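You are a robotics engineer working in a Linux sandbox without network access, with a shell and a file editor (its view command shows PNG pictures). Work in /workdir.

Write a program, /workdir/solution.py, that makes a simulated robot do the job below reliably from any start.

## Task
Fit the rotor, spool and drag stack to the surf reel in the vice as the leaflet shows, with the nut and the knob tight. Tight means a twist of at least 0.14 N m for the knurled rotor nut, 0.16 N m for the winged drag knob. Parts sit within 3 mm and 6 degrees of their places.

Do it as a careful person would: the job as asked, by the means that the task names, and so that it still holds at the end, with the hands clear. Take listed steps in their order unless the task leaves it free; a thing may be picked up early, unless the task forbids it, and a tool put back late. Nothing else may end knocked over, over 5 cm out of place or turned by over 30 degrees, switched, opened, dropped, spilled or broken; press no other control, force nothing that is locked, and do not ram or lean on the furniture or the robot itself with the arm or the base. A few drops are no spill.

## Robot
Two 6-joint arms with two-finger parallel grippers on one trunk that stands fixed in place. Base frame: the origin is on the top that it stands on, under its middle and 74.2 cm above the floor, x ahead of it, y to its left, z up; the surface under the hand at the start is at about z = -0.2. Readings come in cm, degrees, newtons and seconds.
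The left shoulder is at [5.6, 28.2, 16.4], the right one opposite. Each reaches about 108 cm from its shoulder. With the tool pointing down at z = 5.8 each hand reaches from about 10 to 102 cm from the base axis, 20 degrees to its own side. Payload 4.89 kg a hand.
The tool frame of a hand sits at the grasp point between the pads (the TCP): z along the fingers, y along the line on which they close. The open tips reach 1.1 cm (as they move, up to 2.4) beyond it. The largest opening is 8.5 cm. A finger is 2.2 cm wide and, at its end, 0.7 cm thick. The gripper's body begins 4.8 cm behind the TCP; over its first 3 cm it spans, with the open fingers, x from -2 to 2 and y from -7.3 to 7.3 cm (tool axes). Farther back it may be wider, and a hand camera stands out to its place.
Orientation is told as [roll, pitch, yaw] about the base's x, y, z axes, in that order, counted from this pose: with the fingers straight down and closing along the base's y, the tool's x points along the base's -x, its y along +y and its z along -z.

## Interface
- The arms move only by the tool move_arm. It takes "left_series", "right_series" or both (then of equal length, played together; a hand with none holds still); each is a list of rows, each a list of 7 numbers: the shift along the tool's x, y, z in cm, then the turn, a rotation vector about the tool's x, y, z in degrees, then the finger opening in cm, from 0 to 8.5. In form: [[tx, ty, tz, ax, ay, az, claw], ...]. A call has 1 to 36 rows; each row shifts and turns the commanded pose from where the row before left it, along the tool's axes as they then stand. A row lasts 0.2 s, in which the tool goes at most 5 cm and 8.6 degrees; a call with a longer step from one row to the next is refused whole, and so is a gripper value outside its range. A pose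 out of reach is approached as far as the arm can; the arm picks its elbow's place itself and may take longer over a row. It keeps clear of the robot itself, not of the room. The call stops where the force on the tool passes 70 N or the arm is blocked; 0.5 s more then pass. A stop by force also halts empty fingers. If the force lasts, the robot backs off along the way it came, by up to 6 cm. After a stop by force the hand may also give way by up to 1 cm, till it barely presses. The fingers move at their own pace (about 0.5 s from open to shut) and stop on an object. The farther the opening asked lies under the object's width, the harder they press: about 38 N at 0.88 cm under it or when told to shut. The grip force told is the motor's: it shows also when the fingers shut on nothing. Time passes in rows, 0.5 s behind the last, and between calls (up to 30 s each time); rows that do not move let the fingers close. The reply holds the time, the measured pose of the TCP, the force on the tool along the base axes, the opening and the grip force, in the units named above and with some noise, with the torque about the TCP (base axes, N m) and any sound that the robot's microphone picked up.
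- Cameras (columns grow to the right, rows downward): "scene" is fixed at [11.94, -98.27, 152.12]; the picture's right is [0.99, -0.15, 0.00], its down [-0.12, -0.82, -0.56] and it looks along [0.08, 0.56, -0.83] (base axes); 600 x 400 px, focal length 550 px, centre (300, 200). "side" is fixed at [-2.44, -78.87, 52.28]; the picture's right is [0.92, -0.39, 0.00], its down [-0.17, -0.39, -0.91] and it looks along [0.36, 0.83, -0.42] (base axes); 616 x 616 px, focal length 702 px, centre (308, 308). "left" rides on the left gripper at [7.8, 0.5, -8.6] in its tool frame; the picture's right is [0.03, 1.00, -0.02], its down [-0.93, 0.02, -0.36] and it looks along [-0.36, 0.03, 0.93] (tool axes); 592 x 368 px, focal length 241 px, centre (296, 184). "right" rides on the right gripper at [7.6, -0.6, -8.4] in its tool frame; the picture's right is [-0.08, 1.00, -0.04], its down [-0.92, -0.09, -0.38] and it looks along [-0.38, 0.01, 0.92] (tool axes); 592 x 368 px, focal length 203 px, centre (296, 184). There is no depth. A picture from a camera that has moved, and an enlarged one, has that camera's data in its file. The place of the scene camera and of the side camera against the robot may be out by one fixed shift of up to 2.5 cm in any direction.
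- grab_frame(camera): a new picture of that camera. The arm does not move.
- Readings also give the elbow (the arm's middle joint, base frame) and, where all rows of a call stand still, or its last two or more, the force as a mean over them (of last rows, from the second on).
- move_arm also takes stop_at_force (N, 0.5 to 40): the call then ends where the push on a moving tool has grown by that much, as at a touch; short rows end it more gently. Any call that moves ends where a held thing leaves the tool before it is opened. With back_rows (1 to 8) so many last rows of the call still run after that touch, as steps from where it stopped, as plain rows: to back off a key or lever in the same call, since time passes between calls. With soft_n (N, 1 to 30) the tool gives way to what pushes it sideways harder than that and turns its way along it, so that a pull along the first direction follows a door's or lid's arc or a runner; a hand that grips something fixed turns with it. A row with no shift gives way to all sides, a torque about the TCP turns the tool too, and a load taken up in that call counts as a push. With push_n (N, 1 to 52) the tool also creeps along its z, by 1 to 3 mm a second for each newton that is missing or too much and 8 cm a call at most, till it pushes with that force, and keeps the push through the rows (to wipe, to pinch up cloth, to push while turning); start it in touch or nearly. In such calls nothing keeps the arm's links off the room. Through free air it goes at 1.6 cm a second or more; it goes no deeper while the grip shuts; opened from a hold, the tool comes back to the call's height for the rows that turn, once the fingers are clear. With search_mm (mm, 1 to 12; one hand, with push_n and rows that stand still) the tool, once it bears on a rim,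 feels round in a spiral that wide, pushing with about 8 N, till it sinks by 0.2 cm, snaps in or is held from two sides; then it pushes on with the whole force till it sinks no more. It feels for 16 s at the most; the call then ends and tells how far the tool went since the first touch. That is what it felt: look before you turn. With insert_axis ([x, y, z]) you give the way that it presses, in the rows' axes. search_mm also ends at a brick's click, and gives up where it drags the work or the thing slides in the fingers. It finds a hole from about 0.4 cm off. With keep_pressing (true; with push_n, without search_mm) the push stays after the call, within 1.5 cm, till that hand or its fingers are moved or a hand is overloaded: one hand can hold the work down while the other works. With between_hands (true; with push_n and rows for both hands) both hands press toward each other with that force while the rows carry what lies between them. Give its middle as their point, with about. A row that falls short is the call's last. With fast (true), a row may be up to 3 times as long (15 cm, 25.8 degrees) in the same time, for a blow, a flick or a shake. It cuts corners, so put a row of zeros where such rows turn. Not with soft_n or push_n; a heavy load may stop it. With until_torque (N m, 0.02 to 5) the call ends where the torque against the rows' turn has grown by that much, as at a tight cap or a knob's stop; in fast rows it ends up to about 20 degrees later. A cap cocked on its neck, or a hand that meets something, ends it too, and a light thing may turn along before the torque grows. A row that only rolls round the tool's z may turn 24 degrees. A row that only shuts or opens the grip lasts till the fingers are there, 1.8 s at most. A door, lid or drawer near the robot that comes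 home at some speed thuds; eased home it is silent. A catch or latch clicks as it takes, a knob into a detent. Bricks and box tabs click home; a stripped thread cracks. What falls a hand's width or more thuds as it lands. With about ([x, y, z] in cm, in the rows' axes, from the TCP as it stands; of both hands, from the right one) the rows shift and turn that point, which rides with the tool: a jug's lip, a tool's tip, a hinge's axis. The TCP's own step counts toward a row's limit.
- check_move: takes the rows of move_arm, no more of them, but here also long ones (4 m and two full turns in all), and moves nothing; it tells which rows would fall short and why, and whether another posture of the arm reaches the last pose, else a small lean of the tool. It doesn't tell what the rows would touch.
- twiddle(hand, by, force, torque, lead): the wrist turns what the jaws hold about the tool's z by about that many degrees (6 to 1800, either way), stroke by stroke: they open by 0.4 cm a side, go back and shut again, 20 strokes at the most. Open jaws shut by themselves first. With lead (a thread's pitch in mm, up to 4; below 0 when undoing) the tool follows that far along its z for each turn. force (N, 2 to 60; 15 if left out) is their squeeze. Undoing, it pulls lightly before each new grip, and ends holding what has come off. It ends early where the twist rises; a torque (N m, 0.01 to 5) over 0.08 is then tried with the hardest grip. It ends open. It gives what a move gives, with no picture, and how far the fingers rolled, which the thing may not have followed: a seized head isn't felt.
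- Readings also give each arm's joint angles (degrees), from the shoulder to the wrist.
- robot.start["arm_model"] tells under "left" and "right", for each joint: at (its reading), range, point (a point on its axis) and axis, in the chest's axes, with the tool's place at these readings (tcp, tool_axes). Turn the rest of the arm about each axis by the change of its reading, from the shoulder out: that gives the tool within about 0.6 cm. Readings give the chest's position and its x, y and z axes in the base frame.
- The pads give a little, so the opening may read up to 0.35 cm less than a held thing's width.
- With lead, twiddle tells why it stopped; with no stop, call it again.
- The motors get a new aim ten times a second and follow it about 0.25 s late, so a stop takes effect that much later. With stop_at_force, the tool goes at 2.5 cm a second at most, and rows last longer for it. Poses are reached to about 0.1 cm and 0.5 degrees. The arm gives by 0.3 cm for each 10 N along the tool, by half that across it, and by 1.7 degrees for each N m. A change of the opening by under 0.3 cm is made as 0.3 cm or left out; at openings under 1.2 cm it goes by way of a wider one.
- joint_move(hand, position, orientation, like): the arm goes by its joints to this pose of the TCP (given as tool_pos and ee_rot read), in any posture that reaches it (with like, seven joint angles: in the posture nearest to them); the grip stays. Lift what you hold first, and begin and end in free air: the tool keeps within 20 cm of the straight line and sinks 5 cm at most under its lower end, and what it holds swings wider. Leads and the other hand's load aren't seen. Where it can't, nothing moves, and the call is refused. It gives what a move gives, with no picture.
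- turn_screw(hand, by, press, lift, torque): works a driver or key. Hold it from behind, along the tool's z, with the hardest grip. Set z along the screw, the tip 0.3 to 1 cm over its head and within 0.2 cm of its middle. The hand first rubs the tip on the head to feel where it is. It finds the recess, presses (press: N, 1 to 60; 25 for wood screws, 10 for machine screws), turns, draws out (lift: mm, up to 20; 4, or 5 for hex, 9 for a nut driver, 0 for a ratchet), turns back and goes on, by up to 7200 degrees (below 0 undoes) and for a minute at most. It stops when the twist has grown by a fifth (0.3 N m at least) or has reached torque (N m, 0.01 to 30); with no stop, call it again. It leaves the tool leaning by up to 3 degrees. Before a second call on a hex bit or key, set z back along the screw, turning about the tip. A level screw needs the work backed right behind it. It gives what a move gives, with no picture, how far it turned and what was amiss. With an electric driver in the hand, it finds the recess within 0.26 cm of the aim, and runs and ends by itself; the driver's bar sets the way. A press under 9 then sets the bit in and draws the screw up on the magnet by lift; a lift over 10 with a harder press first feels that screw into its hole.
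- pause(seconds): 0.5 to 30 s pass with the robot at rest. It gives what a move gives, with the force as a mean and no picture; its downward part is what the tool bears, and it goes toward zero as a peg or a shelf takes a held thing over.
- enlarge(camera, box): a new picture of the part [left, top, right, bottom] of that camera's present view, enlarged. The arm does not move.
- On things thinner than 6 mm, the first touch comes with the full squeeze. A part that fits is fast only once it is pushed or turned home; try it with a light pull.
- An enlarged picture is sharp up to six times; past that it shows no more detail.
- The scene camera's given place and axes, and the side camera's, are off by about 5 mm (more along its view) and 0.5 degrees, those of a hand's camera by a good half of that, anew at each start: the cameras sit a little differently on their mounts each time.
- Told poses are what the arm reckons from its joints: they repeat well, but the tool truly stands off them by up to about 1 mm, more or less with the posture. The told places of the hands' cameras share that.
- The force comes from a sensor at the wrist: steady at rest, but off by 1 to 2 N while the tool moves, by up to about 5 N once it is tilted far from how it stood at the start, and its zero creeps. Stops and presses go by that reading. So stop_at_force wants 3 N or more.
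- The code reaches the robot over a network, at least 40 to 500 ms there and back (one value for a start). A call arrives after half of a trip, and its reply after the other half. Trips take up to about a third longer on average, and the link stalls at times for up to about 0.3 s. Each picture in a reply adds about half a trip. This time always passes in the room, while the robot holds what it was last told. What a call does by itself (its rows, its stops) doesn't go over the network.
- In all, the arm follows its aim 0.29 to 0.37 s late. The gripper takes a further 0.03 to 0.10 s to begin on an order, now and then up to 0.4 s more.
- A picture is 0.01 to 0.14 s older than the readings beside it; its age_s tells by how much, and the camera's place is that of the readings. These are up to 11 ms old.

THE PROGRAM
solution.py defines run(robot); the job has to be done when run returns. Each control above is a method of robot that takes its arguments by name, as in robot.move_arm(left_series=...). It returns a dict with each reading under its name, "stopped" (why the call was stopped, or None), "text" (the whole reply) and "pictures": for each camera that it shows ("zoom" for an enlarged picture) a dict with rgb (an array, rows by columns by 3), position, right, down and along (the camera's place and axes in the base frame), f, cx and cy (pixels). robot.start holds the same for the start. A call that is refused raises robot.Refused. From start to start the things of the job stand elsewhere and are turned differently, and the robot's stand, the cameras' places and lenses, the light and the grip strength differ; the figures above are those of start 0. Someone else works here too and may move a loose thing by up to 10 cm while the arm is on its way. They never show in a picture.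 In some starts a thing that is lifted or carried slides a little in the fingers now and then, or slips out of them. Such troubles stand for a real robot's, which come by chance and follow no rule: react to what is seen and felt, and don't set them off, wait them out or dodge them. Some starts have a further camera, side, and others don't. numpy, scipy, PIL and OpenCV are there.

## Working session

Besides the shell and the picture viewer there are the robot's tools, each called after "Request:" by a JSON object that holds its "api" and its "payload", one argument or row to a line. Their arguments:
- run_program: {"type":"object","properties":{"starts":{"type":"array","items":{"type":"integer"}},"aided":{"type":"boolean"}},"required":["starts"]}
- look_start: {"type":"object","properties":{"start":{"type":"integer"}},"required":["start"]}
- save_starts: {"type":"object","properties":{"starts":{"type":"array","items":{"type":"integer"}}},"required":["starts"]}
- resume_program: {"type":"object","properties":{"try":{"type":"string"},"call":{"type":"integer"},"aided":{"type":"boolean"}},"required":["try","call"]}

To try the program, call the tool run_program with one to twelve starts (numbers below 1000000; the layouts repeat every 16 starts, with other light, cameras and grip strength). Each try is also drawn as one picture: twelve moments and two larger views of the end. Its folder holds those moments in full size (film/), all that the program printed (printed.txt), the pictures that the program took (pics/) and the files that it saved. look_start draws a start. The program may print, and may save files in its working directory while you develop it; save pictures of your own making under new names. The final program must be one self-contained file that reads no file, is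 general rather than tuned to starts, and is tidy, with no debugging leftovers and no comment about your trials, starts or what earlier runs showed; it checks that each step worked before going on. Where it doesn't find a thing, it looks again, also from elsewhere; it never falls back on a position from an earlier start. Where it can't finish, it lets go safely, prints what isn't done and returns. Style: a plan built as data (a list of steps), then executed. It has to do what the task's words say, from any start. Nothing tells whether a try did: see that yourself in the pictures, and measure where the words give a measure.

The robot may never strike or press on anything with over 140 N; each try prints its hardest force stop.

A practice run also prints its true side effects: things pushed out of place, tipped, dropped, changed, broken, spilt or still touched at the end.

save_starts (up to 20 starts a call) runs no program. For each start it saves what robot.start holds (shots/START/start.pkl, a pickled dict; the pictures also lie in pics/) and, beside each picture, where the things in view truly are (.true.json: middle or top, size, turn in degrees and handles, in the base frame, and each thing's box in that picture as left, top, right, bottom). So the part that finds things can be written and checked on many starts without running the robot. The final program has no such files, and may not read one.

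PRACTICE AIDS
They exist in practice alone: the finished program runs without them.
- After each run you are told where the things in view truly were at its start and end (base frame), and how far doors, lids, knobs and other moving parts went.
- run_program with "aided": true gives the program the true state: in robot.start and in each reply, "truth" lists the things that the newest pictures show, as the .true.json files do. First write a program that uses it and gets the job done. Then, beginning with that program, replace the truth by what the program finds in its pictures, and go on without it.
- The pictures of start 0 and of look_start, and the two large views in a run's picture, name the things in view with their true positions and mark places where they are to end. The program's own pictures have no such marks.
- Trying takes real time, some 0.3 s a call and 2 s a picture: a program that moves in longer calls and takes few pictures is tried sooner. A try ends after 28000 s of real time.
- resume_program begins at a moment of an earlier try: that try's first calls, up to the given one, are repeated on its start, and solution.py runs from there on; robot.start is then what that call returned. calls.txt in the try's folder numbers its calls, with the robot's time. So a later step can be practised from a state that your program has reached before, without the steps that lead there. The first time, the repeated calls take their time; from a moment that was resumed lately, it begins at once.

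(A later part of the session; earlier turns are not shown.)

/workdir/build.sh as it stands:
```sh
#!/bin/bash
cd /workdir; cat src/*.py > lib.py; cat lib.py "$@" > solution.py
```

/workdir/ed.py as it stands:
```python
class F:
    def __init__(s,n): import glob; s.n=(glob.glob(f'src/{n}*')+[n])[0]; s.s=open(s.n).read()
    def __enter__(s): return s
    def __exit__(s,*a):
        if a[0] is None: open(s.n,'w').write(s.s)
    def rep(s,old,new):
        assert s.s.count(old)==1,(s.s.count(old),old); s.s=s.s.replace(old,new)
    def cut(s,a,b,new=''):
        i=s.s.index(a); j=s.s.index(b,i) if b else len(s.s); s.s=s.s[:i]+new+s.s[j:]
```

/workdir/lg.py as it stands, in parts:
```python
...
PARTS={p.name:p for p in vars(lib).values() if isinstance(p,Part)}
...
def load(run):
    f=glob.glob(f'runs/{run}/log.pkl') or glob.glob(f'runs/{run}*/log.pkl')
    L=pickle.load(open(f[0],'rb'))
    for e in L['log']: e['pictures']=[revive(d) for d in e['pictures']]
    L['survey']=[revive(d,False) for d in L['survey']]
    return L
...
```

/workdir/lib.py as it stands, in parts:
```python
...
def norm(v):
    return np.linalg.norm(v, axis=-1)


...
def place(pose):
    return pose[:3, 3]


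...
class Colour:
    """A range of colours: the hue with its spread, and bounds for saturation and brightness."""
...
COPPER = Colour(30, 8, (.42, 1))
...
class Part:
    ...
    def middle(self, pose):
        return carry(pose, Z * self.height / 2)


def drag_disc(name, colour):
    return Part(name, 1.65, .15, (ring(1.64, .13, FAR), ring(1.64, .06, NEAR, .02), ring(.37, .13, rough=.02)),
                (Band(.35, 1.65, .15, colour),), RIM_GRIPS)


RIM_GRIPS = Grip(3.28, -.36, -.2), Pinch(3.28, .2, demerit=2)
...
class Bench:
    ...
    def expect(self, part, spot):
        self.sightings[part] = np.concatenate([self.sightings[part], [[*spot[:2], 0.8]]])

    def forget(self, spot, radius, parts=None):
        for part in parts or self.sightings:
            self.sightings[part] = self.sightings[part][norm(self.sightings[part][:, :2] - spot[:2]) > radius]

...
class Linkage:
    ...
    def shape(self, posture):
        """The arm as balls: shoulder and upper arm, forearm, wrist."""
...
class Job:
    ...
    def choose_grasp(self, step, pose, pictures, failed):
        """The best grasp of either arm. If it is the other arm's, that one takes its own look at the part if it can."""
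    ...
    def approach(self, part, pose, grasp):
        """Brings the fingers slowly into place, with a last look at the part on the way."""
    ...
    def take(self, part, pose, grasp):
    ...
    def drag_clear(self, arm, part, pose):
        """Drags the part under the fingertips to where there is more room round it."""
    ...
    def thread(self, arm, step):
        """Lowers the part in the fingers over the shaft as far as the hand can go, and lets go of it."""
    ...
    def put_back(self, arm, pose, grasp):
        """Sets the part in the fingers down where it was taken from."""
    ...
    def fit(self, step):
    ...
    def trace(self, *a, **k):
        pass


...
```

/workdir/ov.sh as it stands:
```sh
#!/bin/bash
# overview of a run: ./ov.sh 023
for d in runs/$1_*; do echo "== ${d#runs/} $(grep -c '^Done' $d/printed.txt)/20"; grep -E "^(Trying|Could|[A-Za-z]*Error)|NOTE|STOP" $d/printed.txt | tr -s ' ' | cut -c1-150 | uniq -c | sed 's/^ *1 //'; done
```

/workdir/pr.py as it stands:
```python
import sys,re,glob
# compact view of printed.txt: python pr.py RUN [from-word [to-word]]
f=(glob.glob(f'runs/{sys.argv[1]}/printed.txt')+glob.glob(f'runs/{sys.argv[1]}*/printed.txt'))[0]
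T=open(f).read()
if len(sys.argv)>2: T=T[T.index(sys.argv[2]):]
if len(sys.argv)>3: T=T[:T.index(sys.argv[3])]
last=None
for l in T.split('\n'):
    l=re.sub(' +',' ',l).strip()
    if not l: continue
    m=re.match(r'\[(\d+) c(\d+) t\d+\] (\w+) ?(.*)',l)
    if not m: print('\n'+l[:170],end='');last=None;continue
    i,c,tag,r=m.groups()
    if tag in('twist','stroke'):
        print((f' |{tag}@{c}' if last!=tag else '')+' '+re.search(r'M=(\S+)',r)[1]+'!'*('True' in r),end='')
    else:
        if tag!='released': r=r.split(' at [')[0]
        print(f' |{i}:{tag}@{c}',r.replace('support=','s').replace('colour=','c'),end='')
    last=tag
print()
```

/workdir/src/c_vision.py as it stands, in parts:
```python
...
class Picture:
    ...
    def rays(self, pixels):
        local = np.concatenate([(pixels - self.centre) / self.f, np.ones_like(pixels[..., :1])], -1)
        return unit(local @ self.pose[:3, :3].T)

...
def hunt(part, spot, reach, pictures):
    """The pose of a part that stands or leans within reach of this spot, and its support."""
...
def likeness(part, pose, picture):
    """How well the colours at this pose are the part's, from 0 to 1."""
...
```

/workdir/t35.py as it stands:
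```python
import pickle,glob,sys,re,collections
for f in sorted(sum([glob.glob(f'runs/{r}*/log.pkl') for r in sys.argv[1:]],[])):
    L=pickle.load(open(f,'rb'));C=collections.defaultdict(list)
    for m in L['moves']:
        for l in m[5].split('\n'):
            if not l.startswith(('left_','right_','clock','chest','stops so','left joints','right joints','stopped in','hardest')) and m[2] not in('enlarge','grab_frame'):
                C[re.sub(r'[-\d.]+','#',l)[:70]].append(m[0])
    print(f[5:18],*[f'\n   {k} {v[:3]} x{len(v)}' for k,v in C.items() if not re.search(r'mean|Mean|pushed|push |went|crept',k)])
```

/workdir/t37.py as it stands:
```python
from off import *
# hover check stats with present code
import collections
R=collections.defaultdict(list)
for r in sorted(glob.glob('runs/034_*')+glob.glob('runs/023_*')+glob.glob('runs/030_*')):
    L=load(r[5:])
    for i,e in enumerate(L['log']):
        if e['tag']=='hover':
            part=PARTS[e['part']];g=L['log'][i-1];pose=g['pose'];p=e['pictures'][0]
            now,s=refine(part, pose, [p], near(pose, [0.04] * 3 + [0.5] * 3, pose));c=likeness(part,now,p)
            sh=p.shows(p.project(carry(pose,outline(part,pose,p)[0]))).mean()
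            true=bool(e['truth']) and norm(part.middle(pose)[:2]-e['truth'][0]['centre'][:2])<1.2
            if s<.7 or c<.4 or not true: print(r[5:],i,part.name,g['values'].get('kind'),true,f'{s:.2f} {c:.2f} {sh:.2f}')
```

View /workdir/m.png

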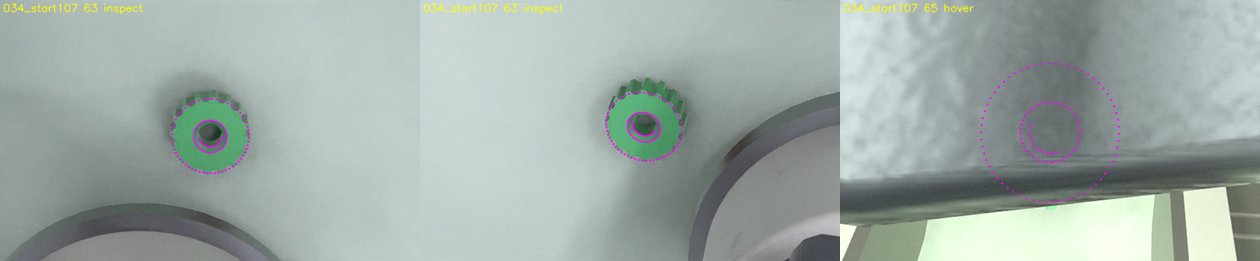

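```bash
cd /workdir && python - <<'E'
from ed import F
with F('c') as f:
    f.rep("(depths > shape[:, 3] + 3)","(depths > 2 * shape[:, 3] + 0.3)")
with F('g') as f:
    f.cut('''        part, grasp, lifted = step.part, None, False''','''    def fit(self''','''        part, grasp, lifted = step.part, None, False
        try:
            grasp, pose = self.choose_grasp(step, pose, pictures, failed)
            failed.append(pose @ grasp.local)
            self.approach(part, pose, grasp)
            if isinstance(grasp.grip, Dab):
                self.drag_clear(grasp.arm, part, pose)
                return False
            self.take(part, pose, grasp)
            lifted = True
            self.lift(grasp.arm, pose)
            self.thread(grasp.arm, step)
            return True
        except Lost as loss:
            print(f"Looking again: {loss}.")
            if lifted:
                failed.pop()
        except Trouble as trouble:
            print(f"Trying again: {trouble}.")
            if lifted and grasp.arm.load:
                self.put_back(grasp.arm, pose, grasp)
                lifted = False
            if not lifted:
                self.bench.expect(part, place(pose))
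        return lifted and norm((place(grasp.arm.tool) - place(self.bench.reel))[:2]) < 8 and part in self.yaws

''')
    f.rep('''        self.bench.forget(place(pose), part.radius + 0.7)
''','''        self.bench.forget(place(pose), part.radius + 0.7)

    def lift(self, arm, pose):
''')
E
./build.sh x_trace.py; sed -i 's/L\[.height.\]+.8\],e\[.pictures.\])/L["height"]+.8],1.2,e["pictures"])/' t33.py; cat > t38.py <<'E'
from off import *
import multiprocessing as mp,time
cv2.setNumThreads(1)
def one(r):
    L=load(r[5:]);out=[]
    for i,e in enumerate(L['log']):
        if e['tag']=='inspect':
            part=PARTS[e['part']];P=e['pictures']
            A=[np.eye(3)-np.outer(d,d) for d in[p.rays(p.size/2) for p in P]]
            spot=np.linalg.solve(sum(A),sum(a@place(p.pose) for a,p in zip(A,P)));spot[2]=L['height']+.8
            t=time.time()
            fits=[hunt(part,spot,reach,P) for reach in(1.2,3.2)]
            fits=[(q,s,np.mean([likeness(part,q,p) for p in P])) for q,s in fits]
            q,s,c=max(fits,key=lambda f:f[1]**2*f[2])
            err=norm(part.middle(q)-e['truth'][0]['centre']) if e['truth'] else 99
            ok=not(s<.6 or s*c<.42 or not -.4<q[2,3]-L['height']<2.2)
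            out.append((r[14:],i,part.name,ok,round(err,2),round(s,2),round(c,2),round(q[2,3]-L['height'],2),round(time.time()-t,1)))
    return out
if __name__=='__main__':
    R=sum(mp.Pool(8).map(one,sorted(sum([glob.glob(f'runs/{a}*') for a in sys.argv[1:]],[]))),[])
    import collections;G=collections.defaultdict(list)
    for r in R:
        good=r[4]<(1.1 if 'surf reel rotor' in r[2] else .3)
        if good and r[3]: G[r[2]].append(r[4:])
        if good!=r[3] or(not good and r[5]>.45): print(*r)
    for k,v in G.items(): v=np.array(v);print(k,len(v),'err',v[:,0].max(),'s',v[:,1].min(),'c',v[:,2].min(),'sc',(v[:,1]*v[:,2]).min().round(2),'t',v[:,4].max())
E
nproc; OMP_NUM_THREADS=1 python t38.py 034 023
```

```text
2
37 49 knurled rotor nut False 84.23 0.69 0.24 0.02 9.4
46 36 knurled rotor nut False 54.22 0.75 0.41 0.27 9.1
46 133 winged drag knob False 50.05 0.48 0.17 0.11 25.5
46 136 winged drag knob False 50.26 0.46 0.14 -0.19 25.1
46 137 winged drag knob False 49.91 0.48 0.23 -0.19 24.1
46 150 winged drag knob False 50.15 0.46 0.21 0.03 25.0
46 151 winged drag knob False 50.33 0.47 0.17 0.29 24.6
46 152 winged drag knob False 50.2 0.51 0.2 -0.56 24.3
46 153 winged drag knob False 0.15 0.71 0.52 -0.04 24.3
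100 145 winged drag knob False 59.84 0.46 0.13 -0.5 22.9
106 84 carbon drag disc False 1.68 0.49 0.33 0.68 7.7
106 102 steel drag disc True 16.21 0.82 0.96 0.75 7.6
106 104 steel drag disc False 27.83 0.48 0.99 -0.41 7.3
106 106 steel drag disc False 15.59 0.47 0.9 0.65 7.1
106 107 steel drag disc False 28.71 0.46 0.9 3.48 6.7
106 108 steel drag disc False 36.64 0.54 0.87 1.82 6.4
106 109 steel drag disc False 0.9 0.46 0.97 1.96 6.8
106 111 steel drag disc False 38.0 0.75 0.44 1.22 7.3
106 112 steel drag disc False 34.41 0.82 0.99 -0.93 7.0
107 121 winged drag knob False 87.5 0.47 0.15 0.24 21.7
108 39 knurled rotor nut False 64.27 0.69 0.54 0.29 7.6
117 36 knurled rotor nut False 84.38 0.77 0.48 0.08 8.7
117 78 click wheel False 58.69 0.66 0.0 -0.16 8.0
117 79 click wheel False 0.64 0.64 0.65 1.34 8.1
117 81 click wheel False 0.61 0.59 0.64 1.31 8.4
117 83 click wheel True 0.63 0.65 0.65 1.32 8.3
117 84 click wheel False 0.53 0.58 0.66 1.22 8.5
117 86 click wheel False 0.67 0.59 0.65 1.39 7.5
117 88 click wheel False 0.72 0.58 0.66 1.45 6.3
117 90 click wheel False 0.62 0.62 0.64 1.32 6.1
117 92 click wheel False 0.59 0.61 0.64 1.27 6.7
117 94 click wheel False 0.6 0.59 0.64 1.29 7.2
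pinion bearing 24 err 0.18 s 0.88 c 0.94 sc 0.83 t 8.9
roller clutch 27 err 0.19 s 0.86 c 0.95 sc 0.85 t 8.8
clutch hood 22 err 0.14 s 0.88 c 0.84 sc 0.74 t 9.1
surf reel rotor 25 err 0.85 s 0.73 c 0.6 sc 0.5 t 34.5
knurled rotor nut 23 err 0.14 s 0.88 c 0.98 sc 0.86 t 9.1
click wheel 23 err 0.18 s 0.92 c 0.99 sc 0.91 t 8.7
surf reel spool 23 err 0.16 s 0.74 c 0.99 sc 0.73 t 10.9
carbon drag disc 65 err 0.19 s 0.83 c 0.99 sc 0.82 t 7.7
steel drag disc 22 err 0.2 s 0.83 c 0.93 sc 0.82 t 8.3
bronze drag disc 21 err 0.21 s 0.84 c 0.57 sc 0.54 t 8.1
pressure plate 20 err 0.18 s 0.86 c 0.94 sc 0.85 t 8.8
winged drag knob 47 err 0.19 s 0.74 c 0.56 sc 0.47 t 26.2
```

```bash
cd /workdir; python - <<'E'
from ed import F
with F('g') as f:
    f.cut('''        fits = [hunt(''','''        self.trace("inspect"''','''        pose, support = hunt(part, spot, 1.2, pictures)
        if support < 0.75:
            pose, support = max((pose, support), hunt(part, spot, 3.2, pictures), key=lambda fit: fit[1])
        colour = np.mean([likeness(part, pose, picture) for picture in pictures])
''')
    f.rep("support * colour < 0.42 or","support * colour < part.recognised_at or")
    f.rep("return lifted and norm((place(grasp.arm.tool) - place(self.bench.reel))[:2]) < 8 and part in self.yaws","return lifted and norm(place(grasp.arm.tool) - place(self.bench.reel)) < 11")
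    f.rep('''        self.tips = {}     # the reel's frame as each arm has measured it
        self.yaws = {}     # how''','''        self.tips = {}                          # the reel's frame as each arm has measured it
        self.yaws = dict.fromkeys(parts, 0.0)   # how''')
with F('b2') as f:
    f.rep('''    yaws: tuple = (0,)      # the turns about its bore in which it looks different
    telltales: tuple = ()   # further bands on it or round it, which tell it from things of like look
''','''    yaws: tuple = (0,)           # the turns about its bore in which it looks different
    telltales: tuple = ()        # further bands on it or round it, which tell it from things of like look
    recognised_at: float = .56   # how well outline and colours together have to match
''')
    f.rep('''def drag_disc(name, colour):''','''def drag_disc(name, colour, **more):''')
    f.rep("colour),), RIM_GRIPS)","colour),), RIM_GRIPS, **more)")
    f.rep('''"bronze drag disc", COPPER)''','''"bronze drag disc", COPPER, recognised_at=.35)''')
    f.rep("tuple(range(0, 360, 10)))\nNUT","tuple(range(0, 360, 10)), recognised_at=.35)\nNUT")
    f.rep("Colour(saturation=(0, .3))),))","Colour(saturation=(0, .3))),), recognised_at=.3)")
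E
./build.sh x_trace.py; python t33.py 034_start108:126 034_start102:123 034_start111:128 034_start106:80,85 034_start126:131 034_start112:10,22
```

```text
034_start108 126 winged drag knob 0.8 0.66
   left Grip 0.98 (0, 0) open 1.98 cost 1.1 tilt 50 [-1.82  4.    4.    2.76  4.    3.  ] 1 s
   right Grip 0.98 (0, 0) open 1.98 cost 0.3 tilt 10 [-1.82  1.97  4.    4.    2.29  3.  ] 0 s
034_start102 123 winged drag knob 0.8 0.73
   left Grip 3.7 (0, 0) open 4.7 cost 2.0 tilt 30 [-1.75  4.    4.    4.    0.72  3.  ] 1 s
   right Grip 3.7 (0, 0) open 4.7 cost 2.8 tilt 30 [-1.75  1.67  4.    4.    0.96  3.  ] 2 s
034_start111 128 winged drag knob 0.85 0.62
   left Grip 0.98 (0, 0) open 1.98 cost 0.7 tilt 30 [-1.84  4.    3.13  4.    4.    3.  ] 0 s
   right Grip 0.98 (1.6, 0) open 1.98 cost 7.0 tilt 58 [-1.85  0.36  4.    4.    0.07  3.  ] 6 s
034_start106 80 carbon drag disc 0.87 0.99
   left Grip 3.28 (0, 0) open 4.279999999999999 cost 0.0 tilt 0 [-1.57  2.59  4.    4.    4.    3.  ] 0 s
   right Grip 3.28 (0, 0) open 4.279999999999999 cost 0.0 tilt 0 [-1.57  2.59  4.    4.    4.    3.  ] 0 s
034_start106 85 carbon drag disc 0.95 0.99
   left Grip 3.28 (0, 0) open 4.279999999999999 cost 0.5 tilt 20 [-1.73  2.69  4.    2.86  4.    3.  ] 0 s
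   right Grip 3.28 (0, 0) open 4.279999999999999 cost 0.0 tilt 0 [-1.56  2.87  4.    4.    3.7   3.  ] 0 s
034_start126 131 winged drag knob 0.86 0.78
   left Dab 0 [-0.   -0.45] open 0 cost 6.1 tilt 50 [-0.46  0.69  4.    4.    1.88  3.  ] 9 s
   right Dab 0 [-0.45  0.  ] open 0 cost 6.0 tilt 50 [-0.46  0.71  4.    4.    3.42  3.  ] 9 s
034_start112 10 roller clutch 0.92 0.99
   left Grip 2.72 (0, 0) open 3.72 cost 1.9 tilt 40 [-2.74  0.69  4.    4.    4.    3.  ] 3 s
   right Grip 2.72 (0, 0) open 3.72 cost 1.9 tilt 40 [-2.74  0.69  4.    4.    4.    3.  ] 3 s
034_start112 22 roller clutch 0.89 0.99
   left Grip 2.72 (0, 0) open 3.22 cost 3.9 tilt 0 [-2.4   0.15  4.    4.    1.11  3.  ] 3 s
   right Grip 2.72 (0, 0) open 3.22 cost 3.9 tilt 0 [-2.4   0.15  4.    4.    1.11  3.  ] 3 s
```

```bash
cd /workdir && cp -r src old/src_035 && python -c "import solution"
```

```text
(no output)
```

Request:
{"api": "run_program", "payload": {
  "starts": [129,135,141,138,134,140,133,137,131,128,132,106],
  "aided": true
}}

```text
start 129: the program ran to its end; ended at 922 s after 501 calls; force stops 0; side effects: none; picture: runs/035_start129/film.png
truly, at the start (base frame, cm): pinion bearing middle [28.6, -11.8, 0.4], turned 169.0 degrees; roller clutch middle [23.0, -36.3, 0.0], turned 136.0 degrees; clutch hood middle [35.4, -7.0, 0.7], turned -9.0 degrees; surf reel rotor middle [23.7, 3.4, 2.1], turned -34.0 degrees; click wheel middle [13.4, -7.9, -0.4], turned 175.0 degrees; surf reel spool middle [46.2, -25.3, 2.2], turned -121.0 degrees; carbon drag disc middle [36.6, 16.6, 0.9], turned 124.0 degrees; steel drag disc middle [41.3, 25.1, 0.9], turned 79.0 degrees; carbon drag disc middle [43.3, 18.6, 0.9], turned -77.0 degrees; bronze drag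 disc middle [34.7, 23.1, 0.9], turned 114.0 degrees; carbon drag disc middle [32.7, 29.5, 0.9], turned -50.0 degrees; pressure plate middle [39.4, 31.5, 1.1], turned 94.0 degrees; knurled rotor nut middle [49.5, -6.9, -0.1], turned -120.0 degrees; winged drag knob middle [6.5, 21.1, 0.4], turned 138.0 degrees; leaflet middle [62.0, -0.8, 12.5], turned -84.0 degrees; white parts board middle [36.1, -19.2, 0.0], turned -75.0 degrees
truly, at the end (base frame, cm):

start 135: the program ran to its end; ended at 1184 s after 635 calls; force stops 0; side effects: none; picture: runs/035_start135/film.png
truly, at the start (base frame, cm): pinion bearing middle [17.1, -9.9, 1.0], turned -104.0 degrees; roller clutch middle [22.8, -27.7, 1.0], turned 163.0 degrees; clutch hood middle [21.9, -23.3, 1.1], turned 68.0 degrees; surf reel rotor middle [34.6, -18.5, 2.8], turned 36.0 degrees; click wheel middle [10.8, 1.8, -0.2], turned 41.0 degrees; surf reel spool middle [22.8, -16.2, 2.3], turned 134.0 degrees; carbon drag disc middle [38.1, 12.9, 1.0], turned 103.0 degrees; steel drag disc middle [29.1, 25.0, 1.0], turned 89.0 degrees; carbon drag disc middle [31.3, 11.7, 1.0], turned 88.0 degrees; bronze drag disc middle [37.0, 19.5, 1.0], turned -54.0 degrees; carbon drag disc middle [30.2, 18.4, 1.0], turned 120.0 degrees; pressure plate middle [36.0, 26.0, 1.3], turned -90.0 degrees; knurled rotor nut middle [23.4, 9.2, 0.9], turned 84.0 degrees; winged drag knob middle [3.1, 10.4, 0.5], turned 166.0 degrees; leaflet middle [55.1, -2.3, 12.6], turned -82.0 degrees; white parts board middle [30.5, 18.4, 0.3], turned -81.0 degrees
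truly, at the end (base frame, cm): pinion bearing middle [25.2, -4.4, 8.4], turned -113.0 degrees; roller clutch middle [25.2, -4.4, 9.5], turned 167.0 degrees; clutch hood middle [25.1, -4.3, 9.3], turned 53.0 degrees; surf reel rotor middle [25.9, -4.3, 11.5], turned -83.0 degrees; click wheel middle [25.1, -4.5, 12.6], turned 75.0 degrees; surf reel spool middle [25.2, -4.4, 13.0], turned 170.0 degrees; carbon drag disc middle [25.2, -4.4, 14.0], turned 108.0 degrees; steel drag disc middle [25.2, -4.4, 13.6], turned 163.0 degrees; carbon drag disc middle [25.1, -4.4, 13.4], turned 21.0 degrees; bronze drag disc middle [25.1, -4.4, 13.9], turned -50.0 degrees; carbon drag disc middle [25.2, -4.4, 13.7], turned 84.0 degrees; pressure plate middle [25.1, -4.4, 14.4], turned 162.0 degrees; knurled rotor nut middle [25.1, -4.4, 11.5], turned -172.0 degrees; winged drag knob middle [25.1, -4.4, 15.9], turned 134.0 degrees

start 141: the program ran to its end; ended at 1253 s after 699 calls; force stops 0; side effects: none; picture: runs/035_start141/film.png
truly, at the start (base frame, cm): pinion bearing middle [24.4, -9.6, 0.8], turned -95.0 degrees; roller clutch middle [46.2, -4.2, 0.5], turned 70.0 degrees; clutch hood middle [29.7, -26.9, 1.0], turned 13.0 degrees; surf reel rotor middle [44.0, -17.6, 2.5], turned -113.0 degrees; click wheel middle [33.8, 12.4, -0.4], turned -158.0 degrees; surf reel spool middle [5.8, -14.8, 1.4], turned 53.0 degrees; carbon drag disc middle [41.0, 19.5, 0.9], turned 98.0 degrees; steel drag disc middle [33.5, 32.6, 0.9], turned -74.0 degrees; carbon drag disc middle [33.8, 26.0, 0.9], turned -100.0 degrees; bronze drag disc middle [33.9, 19.3, 0.9], turned -78.0 degrees; carbon drag disc middle [40.8, 26.2, 0.9], turned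 81.0 degrees; pressure plate middle [40.5, 32.9, 1.1], turned -79.0 degrees; knurled rotor nut middle [50.1, 17.4, -0.1], turned -82.0 degrees; winged drag knob middle [48.2, 9.6, 0.4], turned -125.0 degrees; white parts board middle [34.1, 26.0, 0.2], turned -88.0 degrees; leaflet middle [62.3, 0.5, 12.5], turned -97.0 degrees
truly, at the end (base frame, cm): pinion bearing middle [32.5, 2.7, 8.2], turned -95.0 degrees; roller clutch middle [32.5, 2.8, 9.4], turned 91.0 degrees; clutch hood middle [32.5, 2.7, 9.2], turned -95.0 degrees; surf reel rotor middle [33.2, 2.6, 11.4], turned -99.0 degrees; click wheel middle [32.5, 2.7, 12.4], turned 121.0 degrees; surf reel spool middle [32.5, 2.7, 12.8], turned -175.0 degrees; carbon drag disc middle [32.4, 2.7, 13.3], turned 105.0 degrees; steel drag disc middle [32.4, 2.7, 13.4], turned -134.0 degrees; carbon drag disc middle [32.5, 2.7, 13.6], turned 45.0 degrees; bronze drag disc middle [32.5, 2.7, 13.7], turned -58.0 degrees; carbon drag disc middle [32.5, 2.7, 13.9], turned 131.0 degrees; pressure plate middle [32.5, 2.7, 14.3], turned 105.0 degrees; knurled rotor nut middle [32.5, 2.7, 11.3], turned -40.0 degrees; winged drag knob middle [32.5, 2.7, 15.8], turned -124.0 degrees

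start 138: the program ran to its end; ended at 1378 s after 673 calls; force stops 0; side effects: none; picture: runs/035_start138/film.png
truly, at the start (base frame, cm): pinion bearing middle [23.1, -12.7, 0.2], turned 178.0 degrees; roller clutch middle [21.9, 0.6, -0.2], turned 17.0 degrees; clutch hood middle [6.6, -14.6, -0.1], turned -29.0 degrees; surf reel rotor middle [9.6, 13.0, 1.9], turned -131.0 degrees; click wheel middle [35.6, 12.9, -0.6], turned -83.0 degrees; surf reel spool middle [41.8, -20.4, 2.0], turned 96.0 degrees; carbon drag disc middle [26.5, 35.7, 0.7], turned 107.0 degrees; steel drag disc middle [28.5, 22.5, 0.7], turned 80.0 degrees; carbon drag disc middle [35.5, 23.5, 0.7], turned 93.0 degrees; bronze drag disc middle [27.5, 29.1, 0.7], turned -76.0 degrees; carbon drag disc middle [34.5, 30.1, 0.7], turned 121.0 degrees; pressure plate middle [33.5, 36.8, 0.9], turned 89.0 degrees; knurled rotor nut middle [14.9, 1.3, -0.3], turned 109.0 degrees; winged drag knob middle [11.7, 24.0, 0.2], turned -92.0 degrees; leaflet middle [56.9, 9.3, 12.3], turned -85.0 degrees; white parts board middle [27.9, 29.1, 0.0], turned -81.0 degrees
truly, at the end (base frame, cm): pinion bearing middle [27.1, 4.9, 8.0], turned -176.0 degrees; roller clutch middle [27.1, 4.9, 9.2], turned 28.0 degrees; clutch hood middle [27.1, 4.9, 8.9], turned -38.0 degrees; surf reel rotor middle [27.9, 5.0, 11.2], turned -86.0 degrees; click wheel middle [27.1, 4.9, 12.2], turned -102.0 degrees; surf reel spool middle [27.1, 5.0, 12.6], turned 132.0 degrees; carbon drag disc middle [27.0, 4.9, 13.1], turned -131.0 degrees; steel drag disc middle [27.1, 4.9, 13.2], turned 112.0 degrees; carbon drag disc middle [27.1, 4.9, 13.7], turned 97.0 degrees; bronze drag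 disc middle [27.1, 4.9, 13.5], turned 53.0 degrees; carbon drag disc middle [27.1, 4.9, 13.4], turned 150.0 degrees; pressure plate middle [27.1, 5.0, 14.1], turned 56.0 degrees; knurled rotor nut middle [27.1, 4.9, 11.1], turned 20.0 degrees; winged drag knob middle [27.1, 4.9, 15.6], turned -82.0 degrees

start 134: the program ran to its end; ended at 1156 s after 639 calls; force stops 0; side effects: none; picture: runs/035_start134/film.png
truly, at the start (base frame, cm): pinion bearing middle [26.6, -20.2, 1.3], turned -73.0 degrees; roller clutch middle [15.0, -27.5, 0.5], turned 71.0 degrees; clutch hood middle [24.3, -2.1, 0.6], turned -133.0 degrees; surf reel rotor middle [39.8, -13.4, 3.4], turned 110.0 degrees; click wheel middle [35.4, 8.0, 0.1], turned 60.0 degrees; surf reel spool middle [48.1, -23.3, 2.3], turned 41.0 degrees; carbon drag disc middle [24.3, 13.2, 1.4], turned -103.0 degrees; steel drag disc middle [30.6, 20.6, 1.4], turned -66.0 degrees; carbon drag disc middle [23.6, 20.0, 1.4], turned -83.0 degrees; bronze drag disc middle [31.2, 14.0, 1.4], turned -87.0 degrees; carbon drag disc middle [23.0, 26.6, 1.4], turned -73.0 degrees; pressure plate middle [30.0, 27.3, 1.6], turned 112.0 degrees; knurled rotor nut middle [25.1, 33.0, 0.4], turned 167.0 degrees; winged drag knob middle [8.9, 20.3, 0.8], turned -143.0 degrees; leaflet middle [57.3, 7.2, 12.9], turned -83.0 degrees; white parts board middle [35.9, -25.6, 0.5], turned -73.0 degrees
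truly, at the end (base frame, cm): pinion bearing middle [29.0, -2.3, 8.7], turned -73.0 degrees; roller clutch middle [29.0, -2.3, 9.9], turned 35.0 degrees; clutch hood middle [29.1, -2.3, 9.6], turned -168.0 degrees; surf reel rotor middle [29.8, -2.2, 11.9], turned -81.0 degrees; surf reel spool middle [29.0, -2.3, 13.3], turned 51.0 degrees; carbon drag disc middle [29.0, -2.3, 14.3], turned -80.0 degrees; steel drag disc middle [29.0, -2.3, 13.9], turned -79.0 degrees; carbon drag disc middle [29.0, -2.3, 13.7], turned -119.0 degrees; bronze drag disc middle [29.0, -2.3, 14.2], turned -76.0 degrees; carbon drag disc middle [29.0, -2.3, 14.0], turned -123.0 degrees; pressure plate middle [29.0, -2.3, 14.7], turned -165.0 degrees; knurled rotor nut middle [29.0, -2.3, 11.8], turned -143.0 degrees; winged drag knob middle [29.0, -2.3, 16.2], turned -133.0 degrees

start 140: the program ran to its end; ended at 1087 s after 648 calls; force stops 0; side effects: none; picture: runs/035_start140/film.png
truly, at the start (base frame, cm): pinion bearing middle [15.9, -19.6, 0.9], turned 171.0 degrees; roller clutch middle [13.5, 7.2, 0.5], turned 173.0 degrees; clutch hood middle [27.2, -17.0, 1.5], turned 130.0 degrees; surf reel rotor middle [34.0, -12.0, 3.4], turned 26.0 degrees; click wheel middle [39.5, 35.3, 0.1], turned -113.0 degrees; surf reel spool middle [22.9, -12.5, 2.7], turned -179.0 degrees; carbon drag disc middle [36.9, 18.8, 1.4], turned -112.0 degrees; steel drag disc middle [35.9, 12.1, 1.4], turned -117.0 degrees; carbon drag disc middle [31.0, 26.5, 1.4], turned -116.0 degrees; bronze drag disc middle [30.0, 19.9, 1.4], turned 72.0 degrees; carbon drag disc middle [29.0, 13.2, 1.4], turned -118.0 degrees; pressure plate middle [38.0, 25.4,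 1.6], turned 70.0 degrees; knurled rotor nut middle [23.8, 16.5, 1.2], turned 40.0 degrees; winged drag knob middle [5.6, 10.7, 0.9], turned 29.0 degrees; leaflet middle [56.5, 8.4, 13.0], turned -80.0 degrees; white parts board middle [27.3, -20.2, 0.5], turned -59.0 degrees
truly, at the end (base frame, cm): pinion bearing middle [26.9, -0.2, 8.7], turned 45.0 degrees; roller clutch middle [26.9, -0.1, 9.9], turned 159.0 degrees; clutch hood middle [26.9, -0.1, 9.7], turned 105.0 degrees; surf reel rotor middle [27.6, -0.1, 11.9], turned -82.0 degrees; click wheel middle [26.8, -0.2, 12.9], turned -83.0 degrees; surf reel spool middle [26.9, -0.2, 13.3], turned -121.0 degrees; carbon drag disc middle [26.9, -0.2, 14.1], turned -73.0 degrees; carbon drag disc middle [26.9, -0.2, 14.4], turned -92.0 degrees; bronze drag disc middle [26.8, -0.2, 14.2], turned 75.0 degrees; carbon drag disc middle [26.9, -0.2, 13.8], turned -154.0 degrees; pressure plate middle [26.9, -0.2, 14.8], turned 50.0 degrees; knurled rotor nut middle [26.9, -0.2, 11.8], turned 4.0 degrees; winged drag knob middle [26.9, -0.2, 16.3], turned 27.0 degrees

start 133: the program ran to its end; ended at 1392 s after 646 calls; force stops 0; side effects: none; picture: runs/035_start133/film.png
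truly, at the start (base frame, cm): pinion bearing middle [22.6, 14.8, 1.1], turned -94.0 degrees; roller clutch middle [44.6, -9.4, 0.3], turned 143.0 degrees; clutch hood middle [38.8, -0.9, 1.3], turned 152.0 degrees; surf reel rotor middle [9.4, 20.8, 2.4], turned 60.0 degrees; click wheel middle [15.0, 30.9, -0.1], turned -125.0 degrees; surf reel spool middle [28.5, -1.5, 2.5], turned -120.0 degrees; carbon drag disc middle [39.0, 41.7, 1.2], turned -83.0 degrees; steel drag disc middle [37.6, 48.3, 1.2], turned 96.0 degrees; carbon drag disc middle [30.8, 46.9, 1.2], turned -79.0 degrees; bronze drag disc middle [32.0, 40.4, 1.2], turned -60.0 degrees; carbon drag disc middle [29.6, 53.5, 1.2], turned 92.0 degrees; pressure plate middle [36.4, 54.9, 1.4], turned 106.0 degrees; knurled rotor nut middle [28.9, 60.9, 0.2], turned 130.0 degrees; winged drag knob middle [21.7, 23.7, 0.7], turned 164.0 degrees; white parts board middle [29.4, 6.5, 0.3], turned -94.0 degrees; leaflet middle [54.2, 24.0, 12.8], turned -91.0 degrees
truly, at the end (base frame, cm): pinion bearing middle [27.9, 25.3, 8.5], turned -41.0 degrees; clutch hood middle [27.8, 25.2, 9.5], turned 165.0 degrees; surf reel rotor middle [28.6, 25.2, 11.7], turned -91.0 degrees; click wheel middle [27.8, 25.3, 12.7], turned -158.0 degrees; surf reel spool middle [27.8, 25.3, 13.1], turned 156.0 degrees; carbon drag disc middle [27.9, 25.3, 13.9], turned -10.0 degrees; steel drag disc middle [27.8, 25.3, 13.7], turned 86.0 degrees; carbon drag disc middle [27.9, 25.3, 13.6], turned -79.0 degrees; bronze drag disc middle [27.8, 25.3, 14.0], turned -31.0 degrees; carbon drag disc middle [27.9, 25.3, 14.2], turned 106.0 degrees; pressure plate middle [27.8, 25.3, 14.6], turned 164.0 degrees; winged drag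 knob middle [27.8, 25.3, 16.1], turned -165.0 degrees

start 137: the program ran to its end; ended at 1154 s after 648 calls; force stops 0; side effects: none; picture: runs/035_start137/film.png
truly, at the start (base frame, cm): pinion bearing middle [28.2, 18.9, 0.7], turned -105.0 degrees; roller clutch middle [28.4, 37.2, -0.1], turned -178.0 degrees; clutch hood middle [14.5, 11.6, 0.0], turned 117.0 degrees; surf reel rotor middle [39.0, 5.2, 2.8], turned -175.0 degrees; click wheel middle [39.2, 43.1, -0.5], turned -90.0 degrees; surf reel spool middle [44.0, -3.3, 1.3], turned 157.0 degrees; carbon drag disc middle [40.2, 49.5, 0.8], turned -94.0 degrees; steel drag disc middle [47.0, 47.8, 0.8], turned 71.0 degrees; carbon drag disc middle [41.7, 56.0, 0.8], turned -97.0 degrees; bronze drag disc middle [48.6, 54.3, 0.8], turned 91.0 degrees; carbon drag disc middle [43.4, 62.4, 0.8], turned -99.0 degrees; pressure plate middle [50.2, 60.8, 1.0], turned 78.0 degrees; knurled rotor nut middle [16.0, 32.1, -0.2], turned -101.0 degrees; winged drag knob middle [12.7, 62.9, 0.2], turned -177.0 degrees; white parts board middle [42.1, 55.9, 0.1], turned -104.0 degrees; white parts board middle [33.2, 9.4, -0.1], turned -105.0 degrees
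truly, at the end (base frame, cm): pinion bearing middle [34.8, 34.0, 8.1], turned -91.0 degrees; roller clutch middle [34.8, 34.0, 9.3], turned -177.0 degrees; clutch hood middle [34.7, 34.0, 9.0], turned 120.0 degrees; surf reel rotor middle [35.5, 33.9, 11.3], turned -99.0 degrees; click wheel middle [34.8, 34.0, 12.3], turned -145.0 degrees; surf reel spool middle [34.8, 33.9, 12.7], turned 41.0 degrees; carbon drag disc middle [34.8, 33.9, 13.1], turned -134.0 degrees; steel drag disc middle [34.8, 34.0, 13.3], turned 74.0 degrees; carbon drag disc middle [34.7, 34.0, 13.4], turned -60.0 degrees; bronze drag disc middle [34.8, 34.0, 13.6], turned 93.0 degrees; carbon drag disc middle [34.8, 34.0, 13.8], turned -62.0 degrees; pressure plate middle [34.7, 33.9, 14.1], turned -167.0 degrees; knurled rotor nut middle [34.8, 34.0, 11.2], turned -161.0 degrees; winged drag knob middle [34.8, 34.0, 15.7], turned -168.0 degrees

start 131: the program ran to its end; ended at 1128 s after 662 calls; force stops 0; side effects: none; picture: runs/035_start131/film.png
truly, at the start (base frame, cm): pinion bearing middle [25.9, -11.1, 0.7], turned -91.0 degrees; roller clutch middle [40.3, -39.0, -0.1], turned -4.0 degrees; clutch hood middle [30.5, -35.4, 0.0], turned -11.0 degrees; surf reel rotor middle [15.0, -20.9, 2.0], turned 0.0 degrees; click wheel middle [47.9, 35.0, -0.5], turned 94.0 degrees; surf reel spool middle [18.8, -1.8, 1.3], turned 171.0 degrees; carbon drag disc middle [32.1, 14.3, 0.8], turned -72.0 degrees; steel drag disc middle [31.6, 20.8, 0.8], turned 86.0 degrees; carbon drag disc middle [38.5, 21.5, 0.8], turned -97.0 degrees; bronze drag disc middle [31.0, 27.6, 0.8], turned 82.0 degrees; carbon drag disc middle [39.2, 14.8, 0.8], turned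 99.0 degrees; pressure plate middle [38.0, 28.2, 1.0], turned 86.0 degrees; knurled rotor nut middle [15.9, 5.3, -0.2], turned -37.0 degrees; winged drag knob middle [57.3, 24.6, 0.2], turned -77.0 degrees; leaflet middle [60.6, -8.5, 12.3], turned -80.0 degrees; white parts board middle [33.1, -19.0, -0.1], turned -91.0 degrees
truly, at the end (base frame, cm): pinion bearing middle [31.9, -1.2, 8.1], turned -91.0 degrees; roller clutch middle [31.9, -1.2, 9.3], turned -1.0 degrees; clutch hood middle [31.9, -1.2, 9.0], turned -34.0 degrees; surf reel rotor middle [32.6, -1.2, 11.3], turned -89.0 degrees; click wheel middle [31.8, -1.3, 12.3], turned 95.0 degrees; surf reel spool middle [31.8, -1.2, 12.7], turned -180.0 degrees; carbon drag disc middle [31.8, -1.2, 13.1], turned -55.0 degrees; steel drag disc middle [31.8, -1.2, 13.3], turned 120.0 degrees; carbon drag disc middle [31.9, -1.3, 13.4], turned 60.0 degrees; bronze drag disc middle [31.9, -1.3, 13.6], turned 64.0 degrees; carbon drag disc middle [31.8, -1.2, 13.8], turned 103.0 degrees; pressure plate middle [31.8, -1.2, 14.1], turned 86.0 degrees; knurled rotor nut middle [31.8, -1.2, 11.2], turned -28.0 degrees; winged drag knob middle [31.8, -1.2, 15.7], turned -68.0 degrees

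start 128: the program ran to its end; ended at 1503 s after 713 calls; force stops 0; side effects: none; picture: runs/035_start128/film.png
truly, at the start (base frame, cm): pinion bearing middle [23.6, -10.8, 0.4], turned -33.0 degrees; roller clutch middle [33.2, -3.6, 0.0], turned -152.0 degrees; clutch hood middle [37.7, -36.6, 0.1], turned -1.0 degrees; surf reel rotor middle [39.2, -17.2, 2.9], turned 160.0 degrees; click wheel middle [43.8, 10.5, -0.4], turned 13.0 degrees; surf reel spool middle [25.3, -20.1, 2.2], turned -43.0 degrees; carbon drag disc middle [29.8, 13.8, 0.9], turned -92.0 degrees; steel drag disc middle [28.2, 20.2, 0.9], turned 109.0 degrees; carbon drag disc middle [35.1, 21.8, 0.9], turned -87.0 degrees; bronze drag disc middle [26.7, 26.8, 0.9], turned 98.0 degrees; carbon drag disc middle [36.6, 15.3, 0.9], turned 118.0 degrees; pressure plate middle [33.6, 28.4, 1.1], turned -63.0 degrees; knurled rotor nut middle [26.6, -4.6, -0.1], turned 18.0 degrees; winged drag knob middle [36.9, 38.9, 0.3], turned -111.0 degrees; leaflet middle [60.1, 1.0, 12.4], turned -81.0 degrees; white parts board middle [31.6, -20.3, 0.0], turned -85.0 degrees
truly, at the end (base frame, cm): pinion bearing middle [28.8, -0.4, 8.2], turned 28.0 degrees; roller clutch middle [28.8, -0.4, 9.4], turned -137.0 degrees; clutch hood middle [28.8, -0.4, 9.1], turned -68.0 degrees; surf reel rotor middle [29.6, -0.3, 11.4], turned -83.0 degrees; click wheel middle [28.8, -0.4, 12.4], turned -84.0 degrees; surf reel spool middle [28.8, -0.4, 12.8], turned -25.0 degrees; carbon drag disc middle [28.8, -0.4, 13.9], turned -145.0 degrees; steel drag disc middle [28.8, -0.4, 13.4], turned 120.0 degrees; carbon drag disc middle [28.8, -0.4, 13.2], turned -109.0 degrees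; bronze drag disc middle [28.8, -0.4, 13.7], turned 41.0 degrees; pressure plate middle [28.8, -0.4, 14.2], turned -46.0 degrees; knurled rotor nut middle [28.8, -0.4, 11.3], turned -113.0 degrees; winged drag knob middle [28.8, -0.4, 15.8], turned -105.0 degrees

start 132: the program ran to its end; ended at 1184 s after 690 calls; force stops 0; side effects: none; picture: runs/035_start132/film.png
truly, at the start (base frame, cm): pinion bearing middle [25.7, -15.7, 0.5], turned 153.0 degrees; roller clutch middle [15.1, -2.7, 0.1], turned -168.0 degrees; clutch hood middle [47.2, -26.9, 0.2], turned 70.0 degrees; surf reel rotor middle [43.7, -15.7, 2.5], turned -74.0 degrees; click wheel middle [45.3, 0.2, -0.3], turned 178.0 degrees; surf reel spool middle [30.3, -33.8, 2.2], turned 97.0 degrees; carbon drag disc middle [24.0, 14.6, 0.9], turned 74.0 degrees; steel drag disc middle [24.4, 27.9, 0.9], turned 81.0 degrees; carbon drag disc middle [31.2, 21.1, 0.9], turned -91.0 degrees; bronze drag disc middle [24.2, 21.3, 0.9], turned -93.0 degrees; carbon drag disc middle [31.0, 14.3, 0.9], turned 85.0 degrees; pressure plate middle [31.4, 27.9, 1.2], turned -82.0 degrees; knurled rotor nut middle [44.8, 5.8, 0.0], turned -128.0 degrees; winged drag knob middle [21.9, 0.7, 0.4], turned 31.0 degrees; leaflet middle [59.6, 2.8, 12.5], turned -92.0 degrees; white parts board middle [30.7, -25.5, 0.1], turned -96.0 degrees
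truly, at the end (base frame, cm): pinion bearing middle [29.7, -5.2, 8.3], turned 139.0 degrees; roller clutch middle [29.7, -5.3, 9.4], turned -169.0 degrees; clutch hood middle [29.8, -5.2, 9.2], turned 112.0 degrees; surf reel rotor middle [30.5, -5.3, 11.4], turned -93.0 degrees; click wheel middle [29.7, -5.2, 12.5], turned -137.0 degrees; surf reel spool middle [29.7, -5.2, 12.9], turned 100.0 degrees; carbon drag disc middle [29.7, -5.2, 13.9], turned 41.0 degrees; steel drag disc middle [29.7, -5.2, 13.5], turned -169.0 degrees; carbon drag disc middle [29.7, -5.3, 13.3], turned -110.0 degrees; bronze drag disc middle [29.7, -5.2, 13.8], turned -103.0 degrees; carbon drag disc middle [29.7, -5.3, 13.6], turned 111.0 degrees; pressure plate middle [29.7, -5.3, 14.3], turned -121.0 degrees; knurled rotor nut middle [29.7, -5.2, 11.4], turned -108.0 degrees; winged drag knob middle [29.7, -5.2, 15.8], turned 34.0 degrees

start 106: the program ran to its end; ended at 1378 s after 734 calls; force stops 0; side effects: none; picture: runs/035_start106/film.png
truly, at the start (base frame, cm): pinion bearing middle [23.1, -12.7, 0.3], turned 178.0 degrees; roller clutch middle [21.9, 0.6, -0.1], turned 17.0 degrees; clutch hood middle [6.6, -14.6, 0.0], turned -29.0 degrees; surf reel rotor middle [9.6, 13.0, 2.0], turned -131.0 degrees; click wheel middle [35.6, 12.9, -0.5], turned -83.0 degrees; surf reel spool middle [41.8, -20.4, 2.1], turned 96.0 degrees; carbon drag disc middle [26.5, 35.7, 0.8], turned 107.0 degrees; steel drag disc middle [28.5, 22.5, 0.8], turned 80.0 degrees; carbon drag disc middle [35.5, 23.5, 0.8], turned 93.0 degrees; bronze drag disc middle [27.5, 29.1, 0.8], turned -76.0 degrees; carbon drag disc middle [34.5, 30.1, 0.8], turned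 121.0 degrees; pressure plate middle [33.5, 36.8, 1.0], turned 89.0 degrees; knurled rotor nut middle [14.9, 1.3, -0.2], turned 109.0 degrees; winged drag knob middle [11.7, 24.0, 0.2], turned -92.0 degrees; leaflet middle [56.9, 9.3, 12.3], turned -85.0 degrees
truly, at the end (base frame, cm): pinion bearing middle [27.1, 5.0, 8.1], turned 161.0 degrees; roller clutch middle [27.1, 4.9, 9.3], turned -43.0 degrees; clutch hood middle [27.1, 5.0, 9.0], turned -46.0 degrees; surf reel rotor middle [27.9, 5.0, 11.3], turned -85.0 degrees; click wheel middle [27.1, 4.9, 12.3], turned 134.0 degrees; surf reel spool middle [27.1, 4.9, 12.7], turned 126.0 degrees; carbon drag disc middle [27.1, 4.9, 13.1], turned -150.0 degrees; steel drag disc middle [27.1, 5.0, 13.3], turned -75.0 degrees; carbon drag disc middle [27.1, 5.0, 13.4], turned 127.0 degrees; bronze drag disc middle [27.1, 4.9, 13.6], turned -52.0 degrees; carbon drag disc middle [27.0, 4.9, 13.8], turned 15.0 degrees; pressure plate middle [27.0, 4.9, 14.1], turned -145.0 degrees; knurled rotor nut middle [27.1, 4.9, 11.2], turned 98.0 degrees; winged drag knob middle [27.1, 4.9, 15.7], turned -83.0 degrees
```

```bash
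cd /workdir; sed -i 's/grep -E "^(Trying|Could|\[A-Za-z\]\*Error)|NOTE|STOP" $d\/printed.txt |/grep -E "^(Trying|Looking|Could|[A-Za-z]*Error)|NOTE|STOP" $d\/printed.txt | grep -v "it sank" |/' ov.sh; ./ov.sh 035; python t35.py 035 | grep -v "^035_start[0-9]*/$"; python pr.py 035_start129 | tail -5 | cut -c1-900
```

```text
== 035_start106 20/20
 STOP 65 stopped in row 4 (left hand): the held thing left the tool; the comman [ 23.02 -12.66 7.59]
Looking again: a part slipped out of the fingers.
Looking again: the click wheel has been moved.
== 035_start128 20/20
 NOTE 186 right hand out of reach, approached as far as the arm can: row 11 (row 11: the arm would meet the robot's body; short by 0.4 cm and 0.0 degr
 NOTE 187 right hand out of reach, approached as far as the arm can: row 1 (row 1: the arm would meet the robot's body; short by 0.4 cm and 0.0 degree
 NOTE 188 right hand out of reach, approached as far as the arm can: row 1 (row 1: the arm would meet the robot's body; short by 1.4 cm and 0.0 degree
Trying again: the right hand did not get there: it fell short.
Looking again: the winged drag knob has been moved.
== 035_start129 10/20
 STOP 393 stopped in row 7 (right hand): the held thing left the tool; the comma [ 44.39 -15. 17.19]
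Looking again: a part slipped out of the fingers.
Could not fit the surf reel spool: the surf reel spool is nowhere to be seen.
== 035_start131 20/20
Looking again: the roller clutch has been moved.
== 035_start132 20/20
Trying again: the steel drag disc does not go over the shaft.
== 035_start133 20/20
Trying again: the fingers met something beside the winged drag knob.
== 035_start134 20/20
Trying again: the left arm has no clear way.
== 035_start135 20/20
== 035_start137 20/20
== 035_start138 20/20
Looking again: the roller clutch has been moved.
== 035_start140 20/20
== 035_start141 20/20
035_start128/ 
   right hand out of reach, approached as far as the arm can: row # (row  [186, 187, 188] x3
STOP 393 stopped in row 7 (right hand): the held thing left the tool; the comma [ 44.39 -15. 17.19]
Looking again: a part slipped out of the fingers. |86:inspect@403 s0.31 c0.5 foot=-0.93 |87:inspect@427 s0.27 c0.81 foot=1.45 |88:inspect@431 s0.31 c0.54 foot=-0.69 |89:inspect@453 s0.09 c0.99 foot=0.09 |90:inspect@459 s0.21 c0.92 foot=0.11 |91:inspect@467 s0.19 c0.69 foot=1.31 |92:inspect@476 s0.24 c0.8 foot=0.8 |93:inspect@480 s0.26 c0.59 foot=-0.85 |94:inspect@485 s0.2 c0.98 foot=-0.09 |95:inspect@489 s0.26 c0.86 foot=0.08 |96:inspect@493 s0.23 c0.93 foot=-0.42 |97:inspect@498 s0.28 c0.77 foot=-0.19
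Could not fit the surf reel spool: the surf reel spool is nowhere to be seen.
Not done: fit the surf reel spool; fit the carbon drag disc; fit the steel drag disc; fit the carbon drag disc; fit the bronze drag disc; fit the carbon drag disc; fit th
real 946 s, cpu 76 s
```

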